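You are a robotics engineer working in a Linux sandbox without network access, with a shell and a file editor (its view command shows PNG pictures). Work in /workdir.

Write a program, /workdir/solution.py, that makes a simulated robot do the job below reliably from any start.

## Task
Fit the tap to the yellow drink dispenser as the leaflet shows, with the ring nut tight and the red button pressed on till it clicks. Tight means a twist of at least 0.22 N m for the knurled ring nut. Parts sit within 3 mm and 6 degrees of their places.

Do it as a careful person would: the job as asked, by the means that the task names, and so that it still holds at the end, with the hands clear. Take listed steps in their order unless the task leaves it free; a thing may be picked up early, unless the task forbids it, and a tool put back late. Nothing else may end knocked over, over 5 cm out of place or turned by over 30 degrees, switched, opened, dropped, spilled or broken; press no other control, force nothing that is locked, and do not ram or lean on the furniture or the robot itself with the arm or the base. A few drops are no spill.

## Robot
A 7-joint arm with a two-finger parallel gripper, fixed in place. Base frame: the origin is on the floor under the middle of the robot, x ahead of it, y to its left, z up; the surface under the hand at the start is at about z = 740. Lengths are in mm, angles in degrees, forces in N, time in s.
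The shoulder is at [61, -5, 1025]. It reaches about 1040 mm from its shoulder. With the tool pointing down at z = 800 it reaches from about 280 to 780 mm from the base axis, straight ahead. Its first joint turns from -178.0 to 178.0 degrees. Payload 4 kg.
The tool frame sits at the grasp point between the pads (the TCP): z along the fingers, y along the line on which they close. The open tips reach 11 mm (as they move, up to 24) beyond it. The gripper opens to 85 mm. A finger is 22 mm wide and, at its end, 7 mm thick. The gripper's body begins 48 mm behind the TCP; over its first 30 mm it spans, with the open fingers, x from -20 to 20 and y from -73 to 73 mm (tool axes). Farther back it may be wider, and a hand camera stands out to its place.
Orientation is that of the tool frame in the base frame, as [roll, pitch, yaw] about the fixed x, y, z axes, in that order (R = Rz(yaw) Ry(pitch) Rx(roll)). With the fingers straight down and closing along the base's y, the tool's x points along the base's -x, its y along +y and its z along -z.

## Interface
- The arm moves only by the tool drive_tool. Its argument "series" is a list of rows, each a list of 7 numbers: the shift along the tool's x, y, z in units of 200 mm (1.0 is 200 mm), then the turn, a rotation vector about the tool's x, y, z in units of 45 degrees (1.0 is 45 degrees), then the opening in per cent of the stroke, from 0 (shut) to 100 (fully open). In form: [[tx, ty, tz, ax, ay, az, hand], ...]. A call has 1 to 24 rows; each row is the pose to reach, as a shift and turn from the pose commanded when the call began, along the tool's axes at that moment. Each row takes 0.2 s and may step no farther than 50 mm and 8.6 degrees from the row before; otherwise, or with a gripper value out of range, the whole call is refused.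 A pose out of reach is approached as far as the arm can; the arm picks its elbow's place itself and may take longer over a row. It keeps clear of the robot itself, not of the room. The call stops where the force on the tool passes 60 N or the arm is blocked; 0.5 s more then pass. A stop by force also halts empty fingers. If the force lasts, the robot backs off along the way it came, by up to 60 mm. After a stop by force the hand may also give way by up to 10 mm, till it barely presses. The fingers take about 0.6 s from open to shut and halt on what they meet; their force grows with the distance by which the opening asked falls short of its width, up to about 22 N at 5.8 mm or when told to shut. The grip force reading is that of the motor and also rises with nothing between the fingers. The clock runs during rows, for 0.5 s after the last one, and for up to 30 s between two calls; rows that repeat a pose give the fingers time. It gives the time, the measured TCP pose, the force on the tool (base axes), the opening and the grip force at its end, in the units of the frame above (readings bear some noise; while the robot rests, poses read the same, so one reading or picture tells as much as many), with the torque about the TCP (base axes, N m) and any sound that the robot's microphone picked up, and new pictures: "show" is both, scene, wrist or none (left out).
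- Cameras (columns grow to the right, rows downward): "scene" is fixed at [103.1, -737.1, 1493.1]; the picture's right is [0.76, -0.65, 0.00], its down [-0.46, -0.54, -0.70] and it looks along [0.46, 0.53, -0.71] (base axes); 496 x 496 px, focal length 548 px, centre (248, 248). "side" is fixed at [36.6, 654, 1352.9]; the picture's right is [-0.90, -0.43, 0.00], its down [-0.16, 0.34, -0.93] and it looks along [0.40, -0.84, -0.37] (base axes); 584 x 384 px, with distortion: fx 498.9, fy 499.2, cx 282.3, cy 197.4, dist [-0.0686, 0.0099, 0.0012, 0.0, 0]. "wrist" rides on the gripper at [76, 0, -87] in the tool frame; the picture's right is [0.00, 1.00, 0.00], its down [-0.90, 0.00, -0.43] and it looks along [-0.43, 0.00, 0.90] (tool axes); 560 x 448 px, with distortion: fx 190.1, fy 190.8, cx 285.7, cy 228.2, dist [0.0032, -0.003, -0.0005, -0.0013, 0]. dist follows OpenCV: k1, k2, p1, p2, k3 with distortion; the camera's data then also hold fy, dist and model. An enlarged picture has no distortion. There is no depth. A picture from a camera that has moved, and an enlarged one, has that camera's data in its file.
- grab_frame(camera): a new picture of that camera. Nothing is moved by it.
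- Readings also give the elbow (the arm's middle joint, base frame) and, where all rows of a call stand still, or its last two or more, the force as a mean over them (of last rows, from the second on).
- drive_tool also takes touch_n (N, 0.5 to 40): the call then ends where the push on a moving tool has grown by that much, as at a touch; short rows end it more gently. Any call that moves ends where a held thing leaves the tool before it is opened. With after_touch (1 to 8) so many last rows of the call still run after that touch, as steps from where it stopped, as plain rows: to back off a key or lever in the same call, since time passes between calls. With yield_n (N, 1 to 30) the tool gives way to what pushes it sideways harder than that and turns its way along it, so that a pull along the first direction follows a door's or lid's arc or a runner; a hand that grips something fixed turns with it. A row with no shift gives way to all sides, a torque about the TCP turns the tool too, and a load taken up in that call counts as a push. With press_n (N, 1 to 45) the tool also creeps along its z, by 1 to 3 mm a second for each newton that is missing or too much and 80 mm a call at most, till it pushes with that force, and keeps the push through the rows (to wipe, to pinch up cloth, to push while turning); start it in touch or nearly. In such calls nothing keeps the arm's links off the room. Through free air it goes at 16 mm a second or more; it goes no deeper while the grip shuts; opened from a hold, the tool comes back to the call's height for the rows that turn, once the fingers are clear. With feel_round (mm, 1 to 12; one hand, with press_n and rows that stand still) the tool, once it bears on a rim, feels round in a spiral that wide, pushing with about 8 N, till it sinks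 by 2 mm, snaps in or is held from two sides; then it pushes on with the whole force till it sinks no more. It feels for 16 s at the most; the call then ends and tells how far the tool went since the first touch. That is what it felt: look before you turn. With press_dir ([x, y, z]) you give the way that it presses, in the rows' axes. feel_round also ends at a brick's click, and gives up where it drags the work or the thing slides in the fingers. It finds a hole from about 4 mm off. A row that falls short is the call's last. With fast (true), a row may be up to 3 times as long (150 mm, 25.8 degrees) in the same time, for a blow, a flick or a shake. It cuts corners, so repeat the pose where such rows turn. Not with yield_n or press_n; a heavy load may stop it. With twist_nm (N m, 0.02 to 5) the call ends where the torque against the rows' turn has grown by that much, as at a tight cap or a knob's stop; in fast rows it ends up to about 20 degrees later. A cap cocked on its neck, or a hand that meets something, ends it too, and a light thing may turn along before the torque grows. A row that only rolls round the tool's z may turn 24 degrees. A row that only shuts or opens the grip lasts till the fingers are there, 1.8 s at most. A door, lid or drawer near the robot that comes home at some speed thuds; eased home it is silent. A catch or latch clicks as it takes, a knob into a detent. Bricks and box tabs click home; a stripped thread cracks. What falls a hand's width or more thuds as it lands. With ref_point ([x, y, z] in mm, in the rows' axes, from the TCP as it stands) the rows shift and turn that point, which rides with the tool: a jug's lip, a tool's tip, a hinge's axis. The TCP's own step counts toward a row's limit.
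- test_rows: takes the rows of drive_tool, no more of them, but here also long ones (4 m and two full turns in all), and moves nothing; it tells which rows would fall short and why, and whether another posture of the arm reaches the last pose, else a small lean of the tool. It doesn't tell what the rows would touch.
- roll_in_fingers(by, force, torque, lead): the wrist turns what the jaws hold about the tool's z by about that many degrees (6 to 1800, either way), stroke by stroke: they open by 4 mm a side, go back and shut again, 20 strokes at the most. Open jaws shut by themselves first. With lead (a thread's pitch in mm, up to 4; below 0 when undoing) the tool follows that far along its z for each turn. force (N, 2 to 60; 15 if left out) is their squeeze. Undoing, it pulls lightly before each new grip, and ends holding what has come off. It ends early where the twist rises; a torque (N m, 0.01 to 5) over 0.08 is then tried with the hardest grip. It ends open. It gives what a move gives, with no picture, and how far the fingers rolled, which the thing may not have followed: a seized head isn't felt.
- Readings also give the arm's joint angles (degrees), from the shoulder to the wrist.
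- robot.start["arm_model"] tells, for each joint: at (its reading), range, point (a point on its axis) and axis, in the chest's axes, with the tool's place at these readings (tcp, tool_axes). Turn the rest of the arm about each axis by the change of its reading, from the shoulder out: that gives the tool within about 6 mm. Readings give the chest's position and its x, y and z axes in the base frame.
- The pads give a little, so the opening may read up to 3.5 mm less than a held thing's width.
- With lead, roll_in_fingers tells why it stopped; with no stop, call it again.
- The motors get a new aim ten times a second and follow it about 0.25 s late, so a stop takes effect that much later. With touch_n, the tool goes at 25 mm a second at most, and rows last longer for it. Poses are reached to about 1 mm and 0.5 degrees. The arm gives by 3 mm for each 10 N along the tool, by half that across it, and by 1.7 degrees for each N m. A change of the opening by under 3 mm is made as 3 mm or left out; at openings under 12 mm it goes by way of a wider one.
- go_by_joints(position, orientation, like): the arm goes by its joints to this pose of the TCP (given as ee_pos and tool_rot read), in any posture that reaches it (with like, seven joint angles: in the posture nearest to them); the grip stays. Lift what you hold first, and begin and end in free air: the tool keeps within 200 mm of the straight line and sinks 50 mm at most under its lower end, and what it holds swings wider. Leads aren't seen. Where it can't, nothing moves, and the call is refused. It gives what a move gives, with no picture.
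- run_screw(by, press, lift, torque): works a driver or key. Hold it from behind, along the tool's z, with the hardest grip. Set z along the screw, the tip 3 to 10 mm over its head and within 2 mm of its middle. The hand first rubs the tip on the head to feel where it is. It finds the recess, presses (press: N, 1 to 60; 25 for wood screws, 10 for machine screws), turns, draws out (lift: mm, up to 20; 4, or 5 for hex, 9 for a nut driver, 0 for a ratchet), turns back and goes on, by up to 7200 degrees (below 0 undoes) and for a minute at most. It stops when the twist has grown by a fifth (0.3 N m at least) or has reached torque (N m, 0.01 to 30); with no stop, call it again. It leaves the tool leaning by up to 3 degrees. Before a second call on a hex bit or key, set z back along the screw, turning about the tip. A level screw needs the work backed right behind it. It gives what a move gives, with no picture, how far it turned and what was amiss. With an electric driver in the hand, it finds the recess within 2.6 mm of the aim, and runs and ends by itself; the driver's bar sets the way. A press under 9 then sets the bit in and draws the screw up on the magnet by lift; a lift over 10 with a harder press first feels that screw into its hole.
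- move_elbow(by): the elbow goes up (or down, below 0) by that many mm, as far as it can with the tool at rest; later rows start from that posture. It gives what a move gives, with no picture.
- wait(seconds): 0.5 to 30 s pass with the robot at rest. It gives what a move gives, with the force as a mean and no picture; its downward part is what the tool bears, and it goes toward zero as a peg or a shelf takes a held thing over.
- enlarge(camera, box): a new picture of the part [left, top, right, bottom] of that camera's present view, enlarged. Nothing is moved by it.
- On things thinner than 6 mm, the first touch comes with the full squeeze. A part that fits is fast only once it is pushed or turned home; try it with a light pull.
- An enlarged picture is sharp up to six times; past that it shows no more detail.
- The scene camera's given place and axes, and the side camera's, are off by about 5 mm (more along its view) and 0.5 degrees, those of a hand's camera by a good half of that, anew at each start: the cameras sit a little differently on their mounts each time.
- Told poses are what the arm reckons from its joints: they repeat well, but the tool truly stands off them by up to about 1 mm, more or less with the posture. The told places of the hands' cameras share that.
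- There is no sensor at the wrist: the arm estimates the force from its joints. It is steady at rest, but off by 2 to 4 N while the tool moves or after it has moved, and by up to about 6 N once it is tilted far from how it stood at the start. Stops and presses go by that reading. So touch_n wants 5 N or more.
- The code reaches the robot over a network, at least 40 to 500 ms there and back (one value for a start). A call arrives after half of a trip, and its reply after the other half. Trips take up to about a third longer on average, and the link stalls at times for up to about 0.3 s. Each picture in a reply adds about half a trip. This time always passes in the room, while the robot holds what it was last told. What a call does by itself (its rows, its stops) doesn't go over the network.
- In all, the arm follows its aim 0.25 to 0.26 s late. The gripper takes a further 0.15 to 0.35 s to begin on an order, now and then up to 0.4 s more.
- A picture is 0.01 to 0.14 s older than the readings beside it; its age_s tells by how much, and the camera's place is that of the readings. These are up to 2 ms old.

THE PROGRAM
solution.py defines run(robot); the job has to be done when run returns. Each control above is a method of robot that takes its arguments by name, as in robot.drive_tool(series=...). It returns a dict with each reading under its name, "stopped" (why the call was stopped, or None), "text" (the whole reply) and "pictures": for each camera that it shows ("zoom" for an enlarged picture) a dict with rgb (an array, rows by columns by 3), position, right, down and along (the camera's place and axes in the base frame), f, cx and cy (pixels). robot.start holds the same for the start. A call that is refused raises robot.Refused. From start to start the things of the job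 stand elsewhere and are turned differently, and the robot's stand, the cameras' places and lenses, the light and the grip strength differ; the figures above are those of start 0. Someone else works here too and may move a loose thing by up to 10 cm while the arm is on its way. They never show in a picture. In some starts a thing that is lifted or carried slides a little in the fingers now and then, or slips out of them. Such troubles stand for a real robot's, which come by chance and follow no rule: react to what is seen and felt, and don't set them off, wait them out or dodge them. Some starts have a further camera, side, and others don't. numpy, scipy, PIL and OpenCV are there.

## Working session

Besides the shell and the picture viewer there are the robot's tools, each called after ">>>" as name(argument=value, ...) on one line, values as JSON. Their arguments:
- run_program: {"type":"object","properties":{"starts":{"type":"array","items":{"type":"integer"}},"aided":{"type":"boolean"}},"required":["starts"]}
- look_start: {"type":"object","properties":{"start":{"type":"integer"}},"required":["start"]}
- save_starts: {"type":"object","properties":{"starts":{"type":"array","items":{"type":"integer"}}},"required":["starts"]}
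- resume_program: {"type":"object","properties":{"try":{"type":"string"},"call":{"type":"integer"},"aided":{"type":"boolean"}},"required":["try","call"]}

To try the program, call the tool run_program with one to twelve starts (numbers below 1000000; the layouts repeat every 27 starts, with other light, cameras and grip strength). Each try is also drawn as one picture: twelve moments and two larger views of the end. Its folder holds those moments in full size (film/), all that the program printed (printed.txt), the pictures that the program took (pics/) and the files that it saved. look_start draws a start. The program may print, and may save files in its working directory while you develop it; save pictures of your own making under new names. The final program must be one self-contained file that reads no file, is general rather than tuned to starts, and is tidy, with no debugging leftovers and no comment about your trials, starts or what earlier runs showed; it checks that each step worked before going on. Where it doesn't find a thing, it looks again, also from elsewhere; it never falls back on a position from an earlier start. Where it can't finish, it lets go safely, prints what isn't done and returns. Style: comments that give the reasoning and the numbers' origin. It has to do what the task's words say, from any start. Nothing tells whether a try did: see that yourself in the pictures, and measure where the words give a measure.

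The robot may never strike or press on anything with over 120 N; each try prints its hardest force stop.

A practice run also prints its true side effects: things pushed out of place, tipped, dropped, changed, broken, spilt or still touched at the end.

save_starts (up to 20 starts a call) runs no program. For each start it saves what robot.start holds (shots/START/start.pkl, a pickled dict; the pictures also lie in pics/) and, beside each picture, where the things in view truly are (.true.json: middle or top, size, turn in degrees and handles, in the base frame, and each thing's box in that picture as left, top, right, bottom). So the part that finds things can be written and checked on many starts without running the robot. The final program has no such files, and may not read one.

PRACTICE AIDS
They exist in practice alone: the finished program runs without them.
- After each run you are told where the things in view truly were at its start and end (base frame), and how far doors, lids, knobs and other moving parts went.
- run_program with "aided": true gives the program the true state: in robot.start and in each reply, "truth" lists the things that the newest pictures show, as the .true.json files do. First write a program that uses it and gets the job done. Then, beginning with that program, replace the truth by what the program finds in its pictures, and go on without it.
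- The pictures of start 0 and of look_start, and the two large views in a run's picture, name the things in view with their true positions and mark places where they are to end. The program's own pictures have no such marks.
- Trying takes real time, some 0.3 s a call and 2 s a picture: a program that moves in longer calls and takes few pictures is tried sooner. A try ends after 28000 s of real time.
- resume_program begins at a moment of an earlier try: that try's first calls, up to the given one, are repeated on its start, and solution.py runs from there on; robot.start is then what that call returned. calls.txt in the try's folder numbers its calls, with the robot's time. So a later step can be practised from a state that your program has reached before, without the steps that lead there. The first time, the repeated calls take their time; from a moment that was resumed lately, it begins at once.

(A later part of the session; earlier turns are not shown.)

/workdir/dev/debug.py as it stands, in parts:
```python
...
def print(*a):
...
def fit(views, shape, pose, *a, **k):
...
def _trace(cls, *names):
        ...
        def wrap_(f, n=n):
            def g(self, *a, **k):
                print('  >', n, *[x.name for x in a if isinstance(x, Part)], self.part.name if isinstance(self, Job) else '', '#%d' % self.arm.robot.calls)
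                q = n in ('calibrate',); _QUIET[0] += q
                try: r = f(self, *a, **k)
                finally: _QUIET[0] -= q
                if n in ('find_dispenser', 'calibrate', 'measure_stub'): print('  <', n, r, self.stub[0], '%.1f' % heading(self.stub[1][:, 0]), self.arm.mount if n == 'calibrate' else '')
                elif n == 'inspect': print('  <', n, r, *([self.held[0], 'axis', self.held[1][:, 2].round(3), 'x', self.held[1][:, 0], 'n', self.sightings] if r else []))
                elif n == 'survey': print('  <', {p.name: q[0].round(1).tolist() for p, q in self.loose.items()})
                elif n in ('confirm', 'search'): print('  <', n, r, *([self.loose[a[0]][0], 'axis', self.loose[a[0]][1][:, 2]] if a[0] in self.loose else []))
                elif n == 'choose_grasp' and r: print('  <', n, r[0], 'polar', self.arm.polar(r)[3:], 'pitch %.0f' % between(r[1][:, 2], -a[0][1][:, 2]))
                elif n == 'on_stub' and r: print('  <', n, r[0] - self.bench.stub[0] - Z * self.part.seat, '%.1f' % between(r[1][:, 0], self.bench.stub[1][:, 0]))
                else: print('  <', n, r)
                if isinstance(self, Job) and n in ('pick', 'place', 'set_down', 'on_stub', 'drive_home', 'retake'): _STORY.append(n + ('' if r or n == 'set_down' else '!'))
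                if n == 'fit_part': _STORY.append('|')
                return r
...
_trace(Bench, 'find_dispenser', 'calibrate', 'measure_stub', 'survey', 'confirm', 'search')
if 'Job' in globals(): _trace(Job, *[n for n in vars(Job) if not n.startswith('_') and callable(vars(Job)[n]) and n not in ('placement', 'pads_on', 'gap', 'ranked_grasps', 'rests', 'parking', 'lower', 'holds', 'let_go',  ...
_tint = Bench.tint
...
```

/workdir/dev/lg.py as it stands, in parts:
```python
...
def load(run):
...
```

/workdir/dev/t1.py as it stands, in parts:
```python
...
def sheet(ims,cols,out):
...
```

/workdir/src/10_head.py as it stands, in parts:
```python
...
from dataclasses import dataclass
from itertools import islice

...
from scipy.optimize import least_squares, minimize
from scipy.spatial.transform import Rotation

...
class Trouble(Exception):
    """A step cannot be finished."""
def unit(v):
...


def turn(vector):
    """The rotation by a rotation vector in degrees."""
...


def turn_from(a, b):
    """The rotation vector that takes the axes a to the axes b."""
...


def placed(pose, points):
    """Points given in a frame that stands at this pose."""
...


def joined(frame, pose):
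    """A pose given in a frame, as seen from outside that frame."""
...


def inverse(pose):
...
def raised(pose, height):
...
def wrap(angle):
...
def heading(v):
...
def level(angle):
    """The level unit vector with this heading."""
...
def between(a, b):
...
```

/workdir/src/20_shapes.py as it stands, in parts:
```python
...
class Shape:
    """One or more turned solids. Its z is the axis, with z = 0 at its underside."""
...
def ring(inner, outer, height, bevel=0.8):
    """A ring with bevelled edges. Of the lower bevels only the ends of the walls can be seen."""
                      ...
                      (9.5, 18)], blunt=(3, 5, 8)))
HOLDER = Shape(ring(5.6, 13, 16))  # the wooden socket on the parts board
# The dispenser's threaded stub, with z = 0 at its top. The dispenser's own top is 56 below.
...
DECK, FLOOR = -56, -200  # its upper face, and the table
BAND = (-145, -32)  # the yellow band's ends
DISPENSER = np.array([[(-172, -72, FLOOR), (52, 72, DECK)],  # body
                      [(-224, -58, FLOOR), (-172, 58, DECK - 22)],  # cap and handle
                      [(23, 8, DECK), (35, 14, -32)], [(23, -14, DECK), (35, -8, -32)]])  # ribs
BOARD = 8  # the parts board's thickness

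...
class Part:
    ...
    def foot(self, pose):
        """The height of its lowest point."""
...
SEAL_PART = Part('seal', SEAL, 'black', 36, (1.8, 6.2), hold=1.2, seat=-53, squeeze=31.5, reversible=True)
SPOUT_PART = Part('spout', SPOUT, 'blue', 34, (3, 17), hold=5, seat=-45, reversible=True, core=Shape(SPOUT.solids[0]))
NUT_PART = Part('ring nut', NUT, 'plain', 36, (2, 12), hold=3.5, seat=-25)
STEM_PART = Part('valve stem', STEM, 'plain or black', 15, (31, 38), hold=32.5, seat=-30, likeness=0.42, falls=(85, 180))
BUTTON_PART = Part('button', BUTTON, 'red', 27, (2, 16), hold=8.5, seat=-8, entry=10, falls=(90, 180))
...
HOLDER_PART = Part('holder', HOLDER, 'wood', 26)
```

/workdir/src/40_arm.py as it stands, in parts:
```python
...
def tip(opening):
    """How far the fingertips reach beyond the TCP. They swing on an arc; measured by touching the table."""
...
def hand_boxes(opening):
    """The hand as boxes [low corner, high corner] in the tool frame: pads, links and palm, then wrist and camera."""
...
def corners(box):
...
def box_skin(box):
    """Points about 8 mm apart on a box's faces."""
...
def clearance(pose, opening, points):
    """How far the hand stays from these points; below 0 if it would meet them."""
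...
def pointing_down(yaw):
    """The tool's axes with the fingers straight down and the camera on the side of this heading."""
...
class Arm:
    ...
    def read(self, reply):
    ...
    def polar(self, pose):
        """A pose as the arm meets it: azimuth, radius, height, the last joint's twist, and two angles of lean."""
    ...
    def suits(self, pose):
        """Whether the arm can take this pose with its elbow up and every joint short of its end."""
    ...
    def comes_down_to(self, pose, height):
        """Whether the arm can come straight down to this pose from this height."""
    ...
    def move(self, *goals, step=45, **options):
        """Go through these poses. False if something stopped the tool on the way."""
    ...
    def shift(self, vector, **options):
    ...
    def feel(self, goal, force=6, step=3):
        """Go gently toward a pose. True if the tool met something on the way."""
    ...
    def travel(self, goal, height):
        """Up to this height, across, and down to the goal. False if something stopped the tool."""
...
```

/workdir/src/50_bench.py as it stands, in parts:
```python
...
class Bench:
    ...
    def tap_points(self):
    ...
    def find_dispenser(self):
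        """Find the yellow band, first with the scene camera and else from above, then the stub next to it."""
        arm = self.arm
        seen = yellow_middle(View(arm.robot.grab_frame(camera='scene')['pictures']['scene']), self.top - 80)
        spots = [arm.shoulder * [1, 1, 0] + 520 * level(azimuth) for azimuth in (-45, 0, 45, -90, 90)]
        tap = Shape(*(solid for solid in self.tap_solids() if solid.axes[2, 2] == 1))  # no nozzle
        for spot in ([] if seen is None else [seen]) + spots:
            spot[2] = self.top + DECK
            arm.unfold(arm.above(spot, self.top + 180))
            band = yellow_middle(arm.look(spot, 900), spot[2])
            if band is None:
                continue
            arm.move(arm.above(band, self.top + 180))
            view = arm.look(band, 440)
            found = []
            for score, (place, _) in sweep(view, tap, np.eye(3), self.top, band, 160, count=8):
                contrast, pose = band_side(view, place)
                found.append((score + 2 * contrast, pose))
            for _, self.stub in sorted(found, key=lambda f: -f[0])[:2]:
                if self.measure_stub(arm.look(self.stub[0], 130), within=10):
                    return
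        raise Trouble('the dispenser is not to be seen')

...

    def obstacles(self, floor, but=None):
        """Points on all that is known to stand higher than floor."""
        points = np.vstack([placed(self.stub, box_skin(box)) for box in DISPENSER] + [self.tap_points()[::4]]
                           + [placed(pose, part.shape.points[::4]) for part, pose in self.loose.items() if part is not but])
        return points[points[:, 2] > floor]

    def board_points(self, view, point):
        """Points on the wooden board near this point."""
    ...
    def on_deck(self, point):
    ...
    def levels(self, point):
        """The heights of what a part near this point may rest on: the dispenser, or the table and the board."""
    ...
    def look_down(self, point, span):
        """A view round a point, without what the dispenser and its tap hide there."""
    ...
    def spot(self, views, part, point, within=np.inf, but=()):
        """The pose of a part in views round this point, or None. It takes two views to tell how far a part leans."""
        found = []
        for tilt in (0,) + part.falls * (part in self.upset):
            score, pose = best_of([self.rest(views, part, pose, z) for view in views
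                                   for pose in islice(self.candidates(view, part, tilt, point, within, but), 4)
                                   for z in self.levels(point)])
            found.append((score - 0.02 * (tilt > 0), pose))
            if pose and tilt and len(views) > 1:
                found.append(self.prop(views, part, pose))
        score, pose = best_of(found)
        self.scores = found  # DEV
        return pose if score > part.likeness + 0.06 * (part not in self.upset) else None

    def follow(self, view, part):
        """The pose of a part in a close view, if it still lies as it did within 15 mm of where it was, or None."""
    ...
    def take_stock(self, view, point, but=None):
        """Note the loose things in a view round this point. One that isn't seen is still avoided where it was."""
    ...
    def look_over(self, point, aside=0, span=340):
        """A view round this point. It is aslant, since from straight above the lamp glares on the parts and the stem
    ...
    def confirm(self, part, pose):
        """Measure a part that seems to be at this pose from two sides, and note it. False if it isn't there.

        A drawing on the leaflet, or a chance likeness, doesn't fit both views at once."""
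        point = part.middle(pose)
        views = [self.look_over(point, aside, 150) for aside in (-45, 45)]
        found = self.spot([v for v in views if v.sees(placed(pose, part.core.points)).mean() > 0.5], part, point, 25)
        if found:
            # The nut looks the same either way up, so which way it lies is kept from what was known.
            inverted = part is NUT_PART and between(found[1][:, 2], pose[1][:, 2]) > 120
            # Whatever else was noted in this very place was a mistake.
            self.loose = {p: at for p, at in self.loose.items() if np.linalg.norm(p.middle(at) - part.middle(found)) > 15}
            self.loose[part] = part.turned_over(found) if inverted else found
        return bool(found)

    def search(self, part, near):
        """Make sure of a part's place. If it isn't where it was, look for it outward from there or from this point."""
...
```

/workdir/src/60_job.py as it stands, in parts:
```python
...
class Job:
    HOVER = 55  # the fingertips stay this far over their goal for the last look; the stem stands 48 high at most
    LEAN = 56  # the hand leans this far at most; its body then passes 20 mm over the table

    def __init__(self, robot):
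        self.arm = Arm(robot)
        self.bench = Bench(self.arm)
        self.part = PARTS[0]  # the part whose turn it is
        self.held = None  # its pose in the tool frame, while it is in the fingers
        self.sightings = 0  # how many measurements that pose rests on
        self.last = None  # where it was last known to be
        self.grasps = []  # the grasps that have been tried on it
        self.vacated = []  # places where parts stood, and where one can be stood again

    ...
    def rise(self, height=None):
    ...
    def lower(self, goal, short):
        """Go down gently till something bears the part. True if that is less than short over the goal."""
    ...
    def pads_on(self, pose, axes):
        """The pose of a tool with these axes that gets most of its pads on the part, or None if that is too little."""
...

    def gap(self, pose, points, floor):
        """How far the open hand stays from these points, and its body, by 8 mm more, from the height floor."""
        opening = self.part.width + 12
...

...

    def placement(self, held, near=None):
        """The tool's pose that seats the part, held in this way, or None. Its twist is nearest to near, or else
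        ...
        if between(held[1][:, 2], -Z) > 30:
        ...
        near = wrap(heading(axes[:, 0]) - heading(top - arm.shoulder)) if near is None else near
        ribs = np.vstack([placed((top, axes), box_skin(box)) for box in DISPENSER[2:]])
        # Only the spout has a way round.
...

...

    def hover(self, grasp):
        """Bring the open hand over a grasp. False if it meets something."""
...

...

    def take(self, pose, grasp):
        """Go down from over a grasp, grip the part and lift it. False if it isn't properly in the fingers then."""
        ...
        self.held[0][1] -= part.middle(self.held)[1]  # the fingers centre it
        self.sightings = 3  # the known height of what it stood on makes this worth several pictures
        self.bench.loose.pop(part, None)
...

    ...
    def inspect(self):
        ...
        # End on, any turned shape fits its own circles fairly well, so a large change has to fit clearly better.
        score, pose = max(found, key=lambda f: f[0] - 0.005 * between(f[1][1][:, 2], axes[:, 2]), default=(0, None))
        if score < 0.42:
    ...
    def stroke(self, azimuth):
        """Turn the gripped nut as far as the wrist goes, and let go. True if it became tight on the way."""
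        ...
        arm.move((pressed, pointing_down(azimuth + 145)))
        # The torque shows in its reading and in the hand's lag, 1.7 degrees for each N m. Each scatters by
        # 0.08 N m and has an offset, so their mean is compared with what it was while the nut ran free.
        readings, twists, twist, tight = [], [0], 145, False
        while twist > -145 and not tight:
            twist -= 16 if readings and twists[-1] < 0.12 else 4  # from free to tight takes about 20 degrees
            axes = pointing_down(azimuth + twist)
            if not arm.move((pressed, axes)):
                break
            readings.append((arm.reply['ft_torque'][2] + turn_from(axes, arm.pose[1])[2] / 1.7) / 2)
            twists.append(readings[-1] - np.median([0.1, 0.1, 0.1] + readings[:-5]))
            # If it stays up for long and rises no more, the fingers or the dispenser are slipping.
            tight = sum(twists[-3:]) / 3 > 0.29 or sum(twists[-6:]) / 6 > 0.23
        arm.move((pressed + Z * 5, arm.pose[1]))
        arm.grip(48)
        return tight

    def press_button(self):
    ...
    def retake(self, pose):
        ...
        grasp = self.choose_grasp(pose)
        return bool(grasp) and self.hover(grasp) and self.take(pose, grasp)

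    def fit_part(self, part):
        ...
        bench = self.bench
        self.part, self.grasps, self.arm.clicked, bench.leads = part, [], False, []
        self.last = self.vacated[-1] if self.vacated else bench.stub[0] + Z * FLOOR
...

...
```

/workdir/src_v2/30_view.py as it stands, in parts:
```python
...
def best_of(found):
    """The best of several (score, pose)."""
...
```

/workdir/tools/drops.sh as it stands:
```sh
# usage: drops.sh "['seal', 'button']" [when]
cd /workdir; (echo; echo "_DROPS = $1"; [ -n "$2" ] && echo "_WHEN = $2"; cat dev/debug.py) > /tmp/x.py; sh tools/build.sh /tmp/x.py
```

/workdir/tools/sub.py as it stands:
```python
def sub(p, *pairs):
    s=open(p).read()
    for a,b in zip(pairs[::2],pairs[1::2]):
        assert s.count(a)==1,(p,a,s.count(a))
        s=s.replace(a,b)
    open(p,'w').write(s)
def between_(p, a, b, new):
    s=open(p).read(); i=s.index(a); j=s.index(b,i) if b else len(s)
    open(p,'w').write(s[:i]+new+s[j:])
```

```bash
cd /workdir && sed -n '/#351 /,/#406 /p' /tmp/t.txt | grep '^      #' | cut -c7-150 | awk 'NR<3||NR>11' | sed 's/drive//; s/\[//g; s/\]//g; s/,//g' | cut -c1-130; python - <<'E'
import re,glob
for f in sorted(glob.glob('/workdir/runs/02[456]*/trace.txt')):
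    T=open(f).read().split('\n')
    for i,l in enumerate(T):
        if l.startswith('  < stroke True'):
            j=max(k for k in range(i) if T[k].startswith('  > stroke'))
            R=[[float(x) for x in re.findall(r'-?\d+\.?\d*',t)] for t in T[j+1:i-2]]
            print(f.split('/')[3],'grip',R[0][14],'w',R[0][13],'Fz',' '.join('%.0f'%r[11] for r in R[-9:]),'| Tz',' '.join('%.2f'%r[12] for r in R[-9:]))
E
```

```text
#351  2 642.9 336.5 -562.6 944.2 179.8 0.3 81.4 F 0.2 -0.2 1.3 Tz 0.01 w 35.6 21.8 j7 138.3
#352  2 643.9 336.5 -562.7 944.2 179.8 0.1 81.5 F -0.1 1.0 8.1 Tz 0.01 w 35.6 21.9 j7 138.5
#362  3 655.5 336.6 -562.1 943.3 -179.7 -0.1 -66.8 F -0.8 2.9 7.6 Tz -0.05 w 35.6 21.1 j7 2.6
#363  3 656.7 336.7 -562.0 943.2 -179.6 -0.1 -82.4 F -0.7 2.6 6.7 Tz -0.06 w 35.6 21.8 j7 -11.7
#364  3 657.9 336.6 -561.9 943.0 -179.7 0.0 -98.5 F -1.3 2.7 7.0 Tz -0.06 w 35.6 21.8 j7 -26.6
#365  3 659.1 336.6 -562.0 942.9 -179.7 0.0 -114.6 F -0.2 2.8 5.9 Tz -0.01 w 35.6 21.3 j7 -41.4
#366  3 660.3 336.7 -562.6 942.8 -179.6 0.0 -130.2 F -0.8 1.2 5.0 Tz 0.15 w 35.6 22.1 j7 -55.8
#367  2 661.3 336.6 -562.7 942.7 -179.6 0.1 -134.0 F -0.1 1.6 6.1 Tz 0.18 w 35.6 21.9 j7 -59.2
#368  2 662.2 336.5 -562.9 942.4 -179.8 0.4 -138.0 F -0.3 0.7 6.3 Tz 0.23 w 35.6 22.2 j7 -62.9
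#369  2 663.2 336.5 -563.2 941.8 -179.8 0.1 -142.2 F 0.2 1.4 5.4 Tz 0.18 w 36.0 22.0 j7 -66.8
#370  2 664.2 336.3 -563.3 941.4 -179.6 0.1 -146.0 F -0.8 1.1 6.2 Tz 0.14 w 36.0 22.3 j7 -70.3
#371  2 665.2 335.9 -563.2 940.9 -179.7 0.2 -150.3 F -0.5 1.1 5.1 Tz 0.13 w 35.6 22.5 j7 -74.2
#372  2 666.2 336.1 -563.1 940.6 -179.9 0.2 -154.3 F -0.1 0.6 3.6 Tz -0.04 w 35.6 22.3 j7 -77.9
#373  3 667.4 334.8 -563.8 940.0 179.9 0.2 -170.0 F -1.9 -0.2 3.2 Tz 0.28 w 35.3 21.9 j7 -92.4
#374  2 668.4 335.7 -563.6 940.0 -179.9 0.0 -173.9 F -2.0 0.0 1.2 Tz 0.26 w 35.6 22.2 j7 -96.1
#375  2 669.3 336.6 -563.6 939.9 -179.7 -0.1 -178.0 F -0.6 -2.0 1.6 Tz 0.2 w 35.6 21.6 j7 -100.1
#376  2 670.3 337.3 -563.6 939.6 -179.8 -0.1 177.9 F 0.2 -1.1 2.3 Tz 0.05 w 36.0 22.0 j7 -104.0
#377  2 671.3 336.9 -563.7 939.4 180.0 0.0 173.6 F 0.9 -1.1 3.5 Tz 0.12 w 36.0 22.2 j7 -107.9
#378  3 672.5 335.4 -563.4 938.8 -179.9 -0.1 157.8 F -0.9 -1.5 1.5 Tz 0.19 w 34.6 21.8 j7 -122.4
#379  2 673.5 335.4 -563.4 938.8 -179.9 -0.2 153.8 F -1.6 -0.6 2.1 Tz 0.42 w 35.3 22.1 j7 -126.3
#380  2 674.5 335.8 -563.5 938.7 180.0 -0.1 149.8 F -1.3 -1.9 3.3 Tz 0.18 w 35.3 22.0 j7 -130.0
#381  2 675.5 336.5 -563.2 938.9 179.9 -0.2 150.0 F 0.1 -2.6 -0.7 Tz 0.03 w 35.3 21.2 j7 -129.9
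#382  2 676.8 336.7 -563.2 943.2 179.9 -0.2 150.0 F 1.0 0.3 0.1 Tz -0.11 w 48.5 0.1 j7 -130.1
#383  20 681.5 336.3 -563.5 943.5 179.8 0.0 -48.0 F 1.4 -0.2 -0.5 Tz -0.09 w 48.5 0.0 j7 19.5
#384  17 685.4 336.4 -562.8 943.9 179.7 0.0 81.4 F 0.7 -0.2 -0.2 Tz -0.07 w 48.5 0.0 j7 138.7
#386  2 686.9 335.5 -563.4 944.0 179.7 0.0 81.3 F 1.3 -1.4 -0.6 Tz -0.06 w 48.5 0.1 j7 138.7
#387  2 687.9 335.9 -562.3 943.9 -179.8 0.2 81.3 F 1.6 -1.2 -0.8 Tz -0.15 w 48.5 0.1 j7 138.3
#388  2 689.3 335.9 -562.3 943.9 -179.8 0.2 81.3 F 1.9 -1.6 -1.0 Tz -0.1 w 36.0 22.1 j7 138.3
#389  2 690.3 335.8 -562.4 943.8 179.9 -0.1 81.4 F -0.1 1.0 7.2 Tz -0.14 w 36.0 21.6 j7 138.6
#390  2 691.2 335.5 -562.6 943.6 179.8 0.2 77.7 F -1.1 1.5 6.1 Tz 0.19 w 36.0 21.5 j7 135.1
#391  2 692.3 335.4 -563.0 943.1 179.8 0.2 73.4 F 0.1 -0.2 6.0 Tz 0.15 w 35.6 21.6 j7 131.2
#392  3 693.5 335.1 -563.4 941.5 179.9 -0.3 57.8 F -0.1 -0.1 2.4 Tz 0.21 w 35.6 22.1 j7 117.1
#393  2 694.5 335.3 -563.1 941.2 179.9 0.2 53.9 F 0.0 -0.7 3.1 Tz 0.21 w 35.6 22.2 j7 113.3
#394  2 695.5 335.4 -562.8 940.8 179.9 0.0 49.6 F 0.6 0.1 3.4 Tz 0.13 w 36.0 22.0 j7 109.3
#395  3 696.6 335.6 -562.8 940.2 -179.8 -0.1 33.6 F 1.8 -0.6 2.8 Tz 0.16 w 34.6 21.6 j7 94.7
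#396  3 697.8 335.7 -562.8 939.3 179.8 0.0 17.4 F 1.6 -3.3 3.8 Tz 0.1 w 36.0 21.5 j7 79.8
#397  3 699.0 335.9 -563.3 938.9 179.8 -0.1 1.4 F 1.9 -3.6 1.7 Tz 0.11 w 35.3 21.3 j7 65.2
#398  3 700.2 333.9 -562.9 938.8 -180.0 0.2 -14.4 F -2.6 -1.1 0.6 Tz 0.33 w 35.6 21.8 j7 50.7
#399  2 701.2 334.8 -563.6 938.9 179.9 0.0 -18.3 F -1.1 -3.0 1.3 Tz 0.24 w 36.0 21.8 j7 47.2
#400  3 702.4 334.6 -563.4 938.9 180.0 0.0 -34.7 F -0.2 -4.9 -0.7 Tz 0.15 w 35.3 22.8 j7 32.2
#401  3 703.5 332.8 -562.9 938.4 -180.0 0.3 -50.8 F -2.6 -1.9 0.7 Tz 0.33 w 35.3 21.8 j7 17.6
#402  3 704.7 334.0 -563.5 938.8 -180.0 0.1 -66.6 F -2.4 -3.0 0.0 Tz 0.16 w 33.7 21.5 j7 3.0
#403  3 705.9 335.8 -562.6 938.1 -179.9 0.0 -82.8 F 0.9 -1.8 -0.4 Tz -0.01 w 0.0 12.1 j7 -12.0 stopped in row 3: the held thing
#404  2 706.8 335.8 -562.4 943.4 180.0 0.1 -82.8 F 0.4 -0.6 -1.0 Tz -0.16 w 0.0 17.6 j7 -12.1 stopped in row 2: the held thing 
#405  2 708.4 335.9 -562.4 943.5 -179.9 0.1 -82.8 F 0.4 -0.5 -0.7 Tz -0.15 w 47.9 0.1 j7 -12.1
#406  20 713.0 336.3 -562.3 944.6 180.0 -0.1 81.2 F 2.9 -0.4 1.0 Tz -0.13 w 47.5 0.2 j7 138.6
024_start27 grip 22.4 w 35.6 Fz 6 5 4 6 9 6 7 6 4 | Tz 0.21 0.17 0.09 0.37 0.32 0.20 0.15 0.36 0.31
024_start34 grip 33.8 w 36.0 Fz 8 9 8 9 9 8 6 8 8 | Tz -0.18 -0.12 0.09 0.09 0.13 0.20 0.06 0.15 0.20
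024_start39 grip 29.9 w 34.7 Fz 10 10 11 9 11 8 9 8 8 | Tz 0.27 0.28 0.21 0.15 0.25 0.32 0.45 0.64 0.52
025_start37 grip 21.6 w 35.6 Fz 8 8 8 6 5 4 4 5 3 | Tz -0.02 -0.06 -0.02 0.17 0.41 0.14 0.25 0.19 0.00
025_start40 grip 37.6 w 36.0 Fz 7 7 8 9 10 8 4 7 6 | Tz -0.15 -0.21 -0.10 0.23 0.17 -0.09 0.13 0.17 0.21
026_start36 grip 22.6 w 35.3 Fz 12 10 11 9 10 10 11 11 11 | Tz -0.03 -0.12 -0.16 -0.02 -0.15 0.19 0.20 0.22 0.40
026_start37 grip 21.9 w 36.0 Fz 8 7 4 4 3 | Tz 0.02 0.05 0.35 0.25 0.14
026_start38 grip 32.9 w 35.5 Fz 12 11 12 11 11 10 10 11 9 | Tz -0.10 0.27 -0.14 -0.12 0.00 -0.01 0.35 0.35 0.36
```

```bash
cd /workdir && cat > tools/nutangle.py <<'E'
import pickle,glob,sys,re
for f in sorted(sum([glob.glob(f'/workdir/runs/{a}*/log.pkl') for a in sys.argv[1:]],[])):
    L=pickle.load(open(f,'rb')); A=[]
    for l in L:
        T={t['name'].split()[-1]:t for t in l['truth'] or []}
        if 'nut' in T and 'dispenser' in T and 919<T['nut']['centre'][2]<929 and T['nut']['tilt']<5:
            a=(T['nut']['yaw']-T['dispenser']['yaw'])%360
            if not A or abs(A[-1][0]-a)>1.5: A.append((a,T['nut']['centre'][2],T['dispenser']['yaw']))
    if len(A)>1:
        steps=[(a[0]-b[0]+20)%360-20 for a,b in zip(A,A[1:])]
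        g=re.findall(r'> stroke.*\n.* w [\d.]+ ([\d.]+)',open(f.replace('log.pkl','trace.txt')).read())
        print(f.split('/')[3],'grip',g[:1],'z0',A[0][1],'steps',steps,'total',sum(steps),'disp turned',A[-1][2]-A[0][2])
E
python tools/nutangle.py 017 019 024 025 026
```

```text
017_start1 grip [] z0 926.0 steps [301.0, 304.0, 302.0, 204.0] total 1111.0 disp turned -17.0
017_start4 grip [] z0 926.0 steps [295.0, 304.0, 294.0, 202.0] total 1095.0 disp turned -4.0
017_start6 grip [] z0 926.0 steps [302.0, 291.0, 295.0, 208.0] total 1096.0 disp turned -9.0
019_start0 grip ['22.1'] z0 926.0 steps [284.0, 305.0, 297.0, 206.0] total 1092.0 disp turned -4.0
019_start10 grip ['42.6'] z0 926.0 steps [292.0, 295.0, 289.0, 217.0] total 1093.0 disp turned -3.0
019_start11 grip ['34.3'] z0 926.0 steps [291.0, 289.0, 297.0, 218.0] total 1095.0 disp turned 0.0
019_start13 grip ['42.3'] z0 926.0 steps [293.0, 294.0, 292.0, 214.0] total 1093.0 disp turned -1.0
019_start2 grip ['33.7'] z0 926.0 steps [297.0, 292.0, 294.0, 209.0] total 1092.0 disp turned -2.0
019_start3 grip ['28.9'] z0 926.0 steps [291.0, 289.0, 294.0, 215.0] total 1089.0 disp turned 0.0
019_start5 grip ['30.3'] z0 926.0 steps [295.0, 293.0, 290.0, 215.0] total 1093.0 disp turned 0.0
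019_start8 grip ['36.8'] z0 926.0 steps [292.0, 289.0, 293.0, 219.0] total 1093.0 disp turned 0.0
019_start9 grip ['28.1'] z0 926.0 steps [292.0, 293.0, 292.0, 212.0] total 1089.0 disp turned 0.0
024_start27 grip ['23.2'] z0 926.0 steps [290.0, 289.0, 297.0, 216.0] total 1092.0 disp turned -3.0
024_start34 grip ['33.5'] z0 926.0 steps [290.0, 291.0, 294.0, 216.0] total 1091.0 disp turned 0.0
024_start39 grip ['30.0'] z0 926.0 steps [298.0, 288.0, 306.0, 200.0] total 1092.0 disp turned 0.0
025_start37 grip ['21.6'] z0 926.0 steps [292.0, 291.0, 290.0, 218.0] total 1091.0 disp turned -2.0
025_start40 grip ['37.7'] z0 926.0 steps [291.0, 294.0, 297.0, 213.0] total 1095.0 disp turned -2.0
026_start36 grip ['23.1'] z0 926.0 steps [292.0, 293.0, 290.0, 218.0] total 1093.0 disp turned 0.0
026_start37 grip ['21.5'] z0 926.0 steps [294.0, 290.0, 288.0, 223.0] total 1095.0 disp turned -11.0
026_start38 grip ['32.8'] z0 926.0 steps [293.0, 292.0, 288.0, 220.0] total 1093.0 disp turned -1.0
```

```bash
cd /workdir && awk '/DROP.*985/{f=1} f&&/> hover/{g=1} g{print} /< take/&&g{exit}' runs/026_start29/trace.txt | cut -c1-240; cat > dev/t11.py <<'E'
exec(open('dev/lg.py').read())
V=load('026_start29'); ims=[V[n].rgb.astype(np.uint8) for n in (53,54)]
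V=load('026_start36'); ims+=[V[n].rgb.astype(np.uint8) for n in (118,119)]
sheet(ims,2,'/tmp/a.png')
E
python dev/t11.py
```

```text
  > hover spout #151
      #152 drive 18 398.4 [531.0, -456.8, 1027.7] [-179.8, 10.0, 77.2] F [-0.5, -0.2, -2.6] Tz 0.08 w 45.9 0.1 j7 115.7
      #153 drive 20 405.2 [530.6, -456.6, 870.7] [-179.8, 9.9, 77.2] F [-0.8, 0.3, -1.1] Tz 0.12 w 45.9 0.1 j7 109.4
      #154 drive 6 407.5 [530.5, -456.2, 831.7] [-179.8, 10.0, 77.2] F [-0.6, 0.0, -1.3] Tz 0.15 w 45.9 0.0 j7 108.2
  < hover True
    spot [53] button 0.81@0[ 566 -437  760]
    spot [53] holder 0.63@0[ 553 -484  748]
    spot [53] valve stem 0.66@0[ 520 -544  760]
    fit 54 spout 0.82 [ 530.56 -460.22  748.37] tilt 0.0 yaw 61.9
    fit 54 spout 0.82 [ 530.56 -460.22  748.37] tilt 0.0 yaw 61.9
  > choose_grasp spout #156
  < choose_grasp [ 531.06 -458.07  777.81] polar [121.12  -8.56  -5.17] pitch 10
  > take spout #156
      #157 drive 2 411.1 [530.4, -456.7, 793.5] [-179.8, 10.0, 77.3] F [-1.0, -0.6, -1.1] Tz 0.17 w 45.9 0.0 j7 107.2
      #158 drive 2 412.1 [530.8, -457.5, 794.3] [-179.8, 10.0, 76.8] F [-1.0, -0.5, 0.6] Tz 0.03 w 45.9 0.1 j7 106.9
      #159 drive 7 414.1 [532.3, -458.2, 785.0] [179.6, 10.2, 76.7] F [-1.0, 0.3, -0.4] Tz 0.27 w 45.9 0.0 j7 106.5 stopped in row 7: the force on the tool changed by as much as was asked; the commanded pose now lies on the ro
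      #160 drive 4 415.5 [533.4, -458.6, 785.1] [179.4, 10.3, 76.7] F [-0.8, 0.9, -1.2] Tz 0.19 w 45.9 0.0 j7 106.4 stopped in row 4: the force on the tool changed by as much as was asked; the commanded pose now lies on the ro
  < take False
```

View /tmp/a.png

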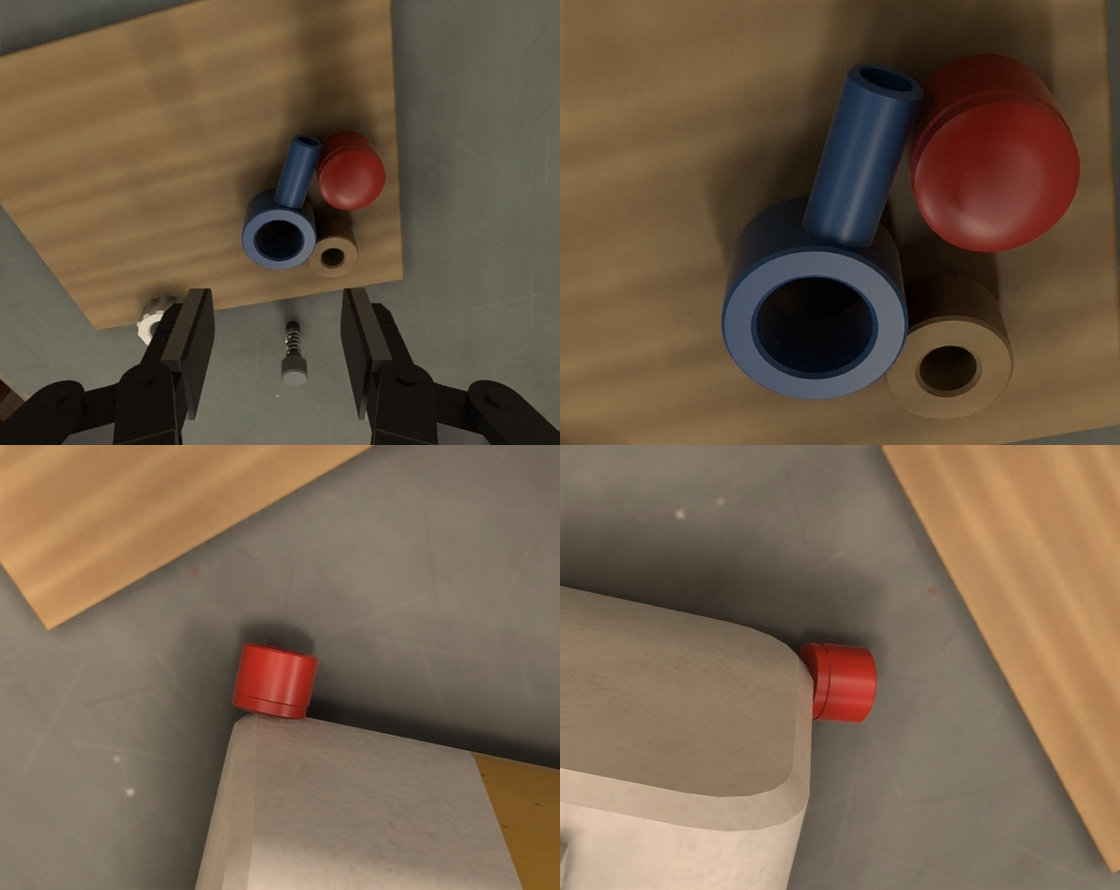

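```bash
cd /workdir && cat > dev/t13.py <<'E'
exec(open('dev/lg.py').read())
V=load('026_start29'); vs=[V[n] for n in (51,52,54)]
p0=np.array([553,-478,748.4]),np.eye(3)
for a in [(5.6,13,16,.8),(5.6,12,16,.8),(5.6,12.5,16,.8),(5.2,12,16,.8),(6,12,16,.8),(5.5,12,16,.5),(5.5,12,16,1.1),(5.5,11.5,16,.8),(5.5,12,14,.8)]:
    S=Shape(ring(*a)); s,p=fit(vs,S,p0,(X,Y,Z*2),blurs=(1.5,1,.5,.25,.13)); print(a,round(s,2),p[0])
E
python dev/t13.py
```

```text
(5.6, 13, 16, 0.8) 0.67 [ 552.66 -478.5   748.13]
(5.6, 12, 16, 0.8) 0.62 [ 552.77 -478.3   748.21]
(5.6, 12.5, 16, 0.8) 0.76 [ 552.8  -478.21  748.18]
(5.2, 12, 16, 0.8) 0.61 [ 552.67 -478.24  748.73]
(6, 12, 16, 0.8) 0.58 [ 553.2  -478.33  747.33]
(5.5, 12, 16, 0.5) 0.67 [ 552.73 -478.26  747.83]
(5.5, 12, 16, 1.1) 0.58 [ 552.83 -478.19  748.29]
(5.5, 11.5, 16, 0.8) 0.51 [ 552.86 -478.06  748.56]
(5.5, 12, 14, 0.8) 0.6 [ 552.78 -478.27  750.36]
```

```bash
cd /workdir && python - <<'E'
exec(open('tools/sub.py').read())
sub('src/20_shapes.py',
"HOLDER = Shape(ring(5.6, 13, 16))","HOLDER = Shape(ring(5.5, 12.5, 16, bevel=0.7))",
"""DISPENSER = np.array([[(-172, -72, FLOOR), (52, 72, DECK)],  # body
                      [(-224, -58, FLOOR), (-172, 58, DECK - 22)],  # cap and handle
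                      [(23, 8, DECK), (35, 14, -32)], [(23, -14, DECK), (35, -8, -32)]])  # ribs
""","""RIBS = np.array([[(23, 8, DECK), (35, 14, -32)], [(23, -14, DECK), (35, -8, -32)]])
DISPENSER = np.array([[(-172, -62, FLOOR), (50, 62, DECK)],  # the body is two boxes, for its rounded edges
                      [(-172, -72, FLOOR + 10), (52, 72, DECK - 10)],
                      [(-224, -58, FLOOR), (-172, 58, DECK - 22)], *RIBS])  # cap and handle
""")
sub('src/50_bench.py',
"""        found = []
        for tilt in (0,) + part.falls""","""        found, levels = [], self.levels(point)[-1:] if part is HOLDER_PART else self.levels(point)
        for tilt in (0,) + part.falls""",
"""within, but), 4)
                                   for z in self.levels(point)])""","""within, but), 3)
                                   for z in levels])""",
"views = [self.look_over(point, aside, 150) for aside in (-45, 45)]","views = [self.look_over(point, aside, 150) for aside in range(-45, 46, 45 if part in self.upset else 90)]")
sub('src/60_job.py',
"for box in DISPENSER[2:]])","for box in RIBS])",
"""        self.vacated = []  #""","""        self.misses = 0  # how often in a row it could not be taken
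        self.torques = [0.05] * 3  # the readings while the nut is turned; their offset is about this at most
        self.vacated = []  #""",
"self.part, self.grasps, self.arm.clicked, bench.leads = part, [], False, []","self.part, self.grasps, self.misses, self.arm.clicked, bench.leads = part, [], 0, False, []")
between_('src/60_job.py',"        # The torque shows in its reading","        arm.move((pressed + Z * 5","""        # The torque shows in its reading and in the hand's lag, 1.7 degrees for each N m. Each scatters by
        # 0.08 N m and has an offset, so their mean is compared with what it was while the nut ran free.
        rises, twist, tight = [0], 145, False
        while twist > -145 and not tight:
            # From free to tight takes about 20 degrees, so the steps are short at any sign of a rise.
            twist -= 4 if len(rises) == 1 or rises[-1] > 0.12 or sum(rises[-4:]) / 4 > 0.09 else 16
            axes = pointing_down(azimuth + twist)
            if not arm.move((pressed, axes)):
                break
            torque = (arm.reply['ft_torque'][2] + turn_from(axes, arm.pose[1])[2] / 1.7) / 2
            rises.append(torque - np.median(self.torques))
            self.torques.append(torque)
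            # A weak grip climbs over the knurls, which are 30 degrees apart. The torque then peaks at 0.3 or more,
            # and the nut keeps that peak, while the mean stays lower.
            tight = any(sum(rises[-steps:]) / steps > least for steps, least in ((3, 0.3), (6, 0.23), (10, 0.16)))
""")
between_('src/60_job.py',"    def gap(self","    def placement(",'''    def gap(self, pose, opening, points, floor):
        """How far the hand stays from these points, and its body, by 8 mm more, from the height floor."""
        body = np.vstack([corners(box) for box in hand_boxes(opening)[4:]])
        return min(clearance(pose, opening, points), placed(pose, body)[:, 2].min() - floor - 8)

    def neighbours(self, pose, board=()):
        """Points on what the hand may meet round a part at this pose."""
        points = np.vstack([self.bench.obstacles(but=self.part), *board])
        near = np.linalg.norm((points - pose[0])[:, :2], axis=1) < 330  # the leaning wrist reaches this far
        return points[near & (points[:, 2] > self.part.foot(pose) + 2)]

    def ranked_grasps(self, pose, points, pitches, present=None):
        """Grasps across the part's axis, pitched about the line on which the fingers close; the best comes first."""
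        arm, part, options = self.arm, self.part, []

        def like(grasp, other, degrees):
            return np.linalg.norm(other[0] - grasp[0]) < 20 and np.linalg.norm(turn_from(other[1], grasp[1])) < degrees

        for spin in np.arange(0, 360, 7.5):
            # The spout is taken across its nozzle; beyond 24 degrees from that a pad would meet it.
            askew = abs(wrap(2 * spin)) / 2 if part is SPOUT_PART else 0
            for pitch in pitches if askew < 24 else ():
                axes = pose[1] @ pointing_down(spin) @ turn(Y * pitch)
                lean, roll = between(axes[:, 2], -Z), abs(between(axes[:, 1], Z) - 90)
                grasp = self.pads_on(pose, axes) if lean <= self.LEAN and roll < 25 else None
                if not grasp or not arm.comes_down_to(grasp, self.bench.safe):
                    continue
                gap = self.gap(grasp, part.width + 12, points, part.foot(pose))
                # Costs are in degrees of lean, now or when the part is upright.
                cost = max(lean, min(abs(pitch), 60)) + roll + askew / 4 - 3 * min(gap, 10)
                # The leaflet stands beyond the parts, so the camera is best kept to one side.
                cost += abs(abs(arm.polar(grasp)[3]) - 90) / 30
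                # The present grasp is kept if it is nearly as good, and one that came to nothing is avoided.
                cost += 15 * sum(like(grasp, other, 20) for other in self.grasps)
                cost -= 6 * bool(present and like(grasp, present, 4.5))
                if gap > 0.5:
                    options.append((cost, grasp))
        return [grasp for _, grasp in sorted(options, key=lambda option: option[0])]

    def choose_grasp(self, pose, board=(), present=None):
        """The grasp that keeps best clear of the neighbours, or None. If the part can't be fitted from any, it is
        one from which it can be stood up, or else laid down where there is more room."""
        points = self.neighbours(pose, board)
        for grasp in self.ranked_grasps(pose, points, range(-25, 26, 5), present):
            # With a margin, since it will sit a little differently in the fingers.
            if all(self.placement(joined(inverse(grasp), (pose[0], pose[1] @ turn(Z * off)))) for off in (-5, 5)):
                return grasp
        grasps = self.ranked_grasps(pose, points, range(-180, 180, 5), present)
        for tilt in self.rests():
            for grasp in grasps[:60]:
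                if self.parking(joined(inverse(grasp), pose), tilt):
                    return grasp
        return None

    def rests(self):
        """The tilts at which the part can be set down, the most useful first."""
        return (0, 180, 90) if self.part.reversible else (0, 90, 180)

    def parking(self, held, tilt):
        """The tool's pose that sets the part, held in this way, on a free place at this tilt, or None."""
        arm, part, options = self.arm, self.part, []
        pitch = heading([-held[1][2, 2], held[1][0, 2]])
        lean = min(wrap(pitch + tilt), wrap(pitch - tilt), key=abs)
        for place in self.vacated if abs(lean) <= self.LEAN + 5 else ():
            points = self.neighbours((place, np.eye(3)))
            room = np.linalg.norm((points - place)[:, :2], axis=1).min(initial=99) - np.abs(part.shape.points[:, :2]).max()
            for twist in range(-150, 151, 15):
                axes = pointing_down(heading(place - arm.shoulder) + twist) @ turn(Y * lean)
                pose = joined((np.zeros(3), axes), held)
                tips = corners(hand_boxes(part.width)[0]) @ axes[2]  # they may come down before the part does
                goal = place - np.array([*part.middle(pose)[:2], min(part.foot(pose), tips.min())]), axes
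                if arm.comes_down_to(goal, self.bench.safe):
                    gap = min(room, self.gap(goal, part.width + 12, points, place[2]))
                    # Round the base the hand has most freedom to lean, for this move and for the next.
                    if gap > 2:
                        options.append((min(gap, 20) - abs(abs(twist) - 90) / 6 - arm.polar(goal)[1] / 20, goal))
        for _, goal in sorted(options, key=lambda option: -option[0]):
            # On its side it must lie so that it can be stood up next.
            pose = joined(goal, held)
            if tilt != 90 or self.ranked_grasps(pose, self.neighbours(pose), (-55, -45, 45, 55)):
                return goal
        return None

    def choose_push(self, pose, board=()):
        """The two ends of a push by the shut fingers that takes the part to where there is most room, or None."""
        arm, part, options = self.arm, self.part, []
        points, middle = self.neighbours(pose, board), part.middle(pose)
        skin = placed(pose, part.shape.points)
        for angle in range(0, 360, 15):
            way = level(angle)
            # No other thing may be pushed along, and the places where parts stood are away from the table's edge.
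            rooms = [cKDTree(points).query(skin + way * far)[0].min(initial=20) for far in (15, 30, self.PUSH)]
            merit = min(rooms[-1], 20) - min(np.linalg.norm(middle + way * self.PUSH - p) for p in self.vacated) / 10
            behind = ((skin - middle) @ way)[np.abs((skin - middle) @ np.cross(Z, way)) < 14].min() - 7.5 - 2
            for side, lean in product((-90, 90), range(-45, 46, 15)) if min(rooms) > 1.5 else ():
                axes = pointing_down(angle + side) @ turn(Y * lean)
                # The fingertips pass just under its middle, so that it slides; a ring on its rim then topples.
                start = middle + way * behind - axes[:, 2] * tip(0)
                start[2] = max(start[2] - 3, part.foot(pose) + 2 - (corners(hand_boxes(0)[0]) @ axes[2]).min())
                ends = (start, axes), (start + way * (self.PUSH + 2), axes)
                if arm.comes_down_to(ends[0], self.bench.safe) and arm.suits(ends[1]):
                    gap = min(self.gap(end, 0, points, part.foot(pose)) for end in ends)
                    if gap > 1:
                        options.append((merit + min(gap, 5) - abs(lean) / 10, ends))
        return best_of(options)[1]

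''')
between_('src/60_job.py',"    def hover(","    def take(",'''    def hover(self, goal, opening):
        """Bring the hand over a pose. False if it meets something."""
        arm, safe = self.arm, self.bench.safe
        goal = raised(goal, self.HOVER)
        arm.opening = opening
        if np.linalg.norm(goal[0] - arm.aim[0]) > 12 or np.linalg.norm(turn_from(goal[1], arm.aim[1])) > 8:
            if not arm.travel(raised(goal, max(safe - goal[0][2], 0)), safe):
                return False
        return not arm.feel(goal, force=9, step=8) or not arm.feel(goal, force=9, step=4)

    def pick(self):
        """Find the loose part and take it. False if that has to be tried again."""
        bench, part = self.bench, self.part
        bench.search(part, self.last)
        pose = bench.loose[part]
        self.last, self.misses = part.middle(pose), self.misses + 1
        if not self.vacated or (pose[1][2, 2] > 0.999 and not bench.on_deck(pose[0])):
            self.vacated.append(np.array([*self.last[:2], part.foot(pose)]))
        grasp = self.choose_grasp(pose) if self.misses < 4 else None
        for _ in range(3):
            if not grasp:
                return self.push(pose)
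            if not self.hover(grasp, part.width + 12):
                self.grasps.append(grasp)
                self.rise()
                bench.find_dispenser()
                return False
            # Things may have been moved while the hand was on its way: look round, then closely at the part.
            around = bench.look_down(self.last, 260)
            bench.take_stock(around, self.last, but=part)
            pose = bench.follow(bench.look_down(placed(pose, part.shape.middle), 100), part)
            if not pose:
                del bench.loose[part]
                if self.misses > 2:
                    bench.leads.append(self.last)
                    self.misses = 0
                return False
            bench.loose[part], before = pose, grasp
            board = bench.board_points(around, self.last)
            grasp = self.choose_grasp(pose, [board], before) or self.choose_grasp(pose, present=before)
            if grasp and np.linalg.norm(turn_from(before[1], grasp[1])) < 8:
                return self.take(pose, grasp)
        return False

    def push(self, pose):
        """Push a part that the fingers can't get round to where there is more room. It has to be found again then."""
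        arm, bench, part = self.arm, self.bench, self.part
        view = bench.look_over(self.last, span=260)
        bench.take_stock(view, self.last, but=part)
        ends = self.choose_push(pose, [bench.board_points(view, self.last)]) or self.choose_push(pose)
        if not ends:
            raise Trouble(f'the hand cannot get at the {part.name}')
        if self.hover(ends[0], 0) and not arm.feel(ends[0]):
            arm.feel(ends[1])
            arm.shift(unit(ends[0][0] - ends[1][0]) * 4)
            self.last = self.last + ends[1][0] - ends[0][0]
        self.misses = 0
        del bench.loose[part]
        return False

''')
sub('src/60_job.py',
"    LEAN = 56  #","    PUSH = 40  # a part that is in a tight spot is pushed this far, which makes room for a finger and to spare\n    LEAN = 56  #",
"self.hover(grasp) and self.take(pose, grasp)","self.hover(grasp, self.part.width + 12) and self.take(pose, grasp)",
"        self.sightings = 3  #","        self.misses = 0\n        self.sightings = 3  #")
sub('src/50_bench.py',
'''    def obstacles(self, floor, but=None):
        """Points on all that is known to stand higher than floor."""
        points = np.vstack([placed(self.stub, box_skin(box)) for box in DISPENSER] + [self.tap_points()[::4]]
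                           + [placed(pose, part.shape.points[::4]) for part, pose in self.loose.items() if part is not but])
        return points[points[:, 2] > floor]
''','''    def obstacles(self, but):
        """Points on all that is known to stand on the table, but one part."""
        return np.vstack([placed(self.stub, box_skin(box)) for box in DISPENSER] + [self.tap_points()[::4]]
                         + [placed(pose, part.shape.points[::4]) for part, pose in self.loose.items() if part is not but])
''')
sub('src/10_head.py',"from itertools import islice","from itertools import islice, product","from scipy.spatial.transform","from scipy.spatial import cKDTree\nfrom scipy.spatial.transform")
sub('src/30_view.py',"default=(0, None))","default=(0, None))")
sub('dev/debug.py',"'rests', 'parking',","'rests', 'parking', 'neighbours',","('pick', 'place', 'set_down',","('pick', 'push', 'place', 'set_down',",
"else: print('  <', n, r)","elif n == 'choose_push' and r: print('  <', n, r[0][0], r[1][0], self.arm.polar(r[0])[3:])\n                else: print('  <', n, r)")
E
cat > dev/t14.py <<'E'
exec(open('dev/lg.py').read())
class R: start=pickle.load(open(glob.glob('shots/*/start.pkl')[0],'rb'))
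V=load('026_start29'); j=Job(R); b=j.bench; b.stub,b.top,b.white=V[54].l['bench']; b.fitted={SEAL_PART:-53}
I=np.eye(3)
b.loose={SPOUT_PART:(np.array([530.56,-460.22,748.37]),turn(Z*62)),BUTTON_PART:(np.array([566,-437,748.4]),I),HOLDER_PART:(np.array([552.8,-478.2,748.4]),I),STEM_PART:(np.array([520,-544,740.]),I),NUT_PART:(np.array([453,-513,748.]),I)}
j.part=SPOUT_PART; j.vacated=[np.array([433,-402,748.4]),np.array([493,-440,748.4])]
t=time.time(); print(j.choose_grasp(b.loose[SPOUT_PART]),time.time()-t)
e=j.choose_push(b.loose[SPOUT_PART]); print(e and (e[0][0],e[1][0],j.arm.polar(e[0])),time.time()-t)
j.part=BUTTON_PART; ax=b.stub[1]
for p in [(np.array([-60,84,FLOOR+13.5]),turn(Y*90)),(np.array([-60,84+11,FLOOR+13.5]),turn(Z*-90)@turn(Y*90)),(np.array([-60,86,FLOOR]),I)]:
    pose=joined(b.stub,p); t=time.time(); g=j.choose_grasp(pose); print(g and j.arm.polar(g),time.time()-t)
    e=j.choose_push(pose); print(e and (placed(inverse(b.stub),e[0][0]),placed(inverse(b.stub),e[1][0]),j.arm.polar(e[0])),time.time()-t)
E
python dev/t14.py
```

```text
None 1.755448341369629
(array([ 513.67, -486.7 ,  775.05]), array([ 513.67, -444.7 ,  775.05]), array([-47.01, 665.42, 775.05,  47.01,  32.91, -30.69])) 2.818362236022949
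None 1.4366283416748047
None 2.8903138637542725
None 0.9914112091064453
None 2.4941155910491943
None 7.334437370300293
None 8.51117491722107
```

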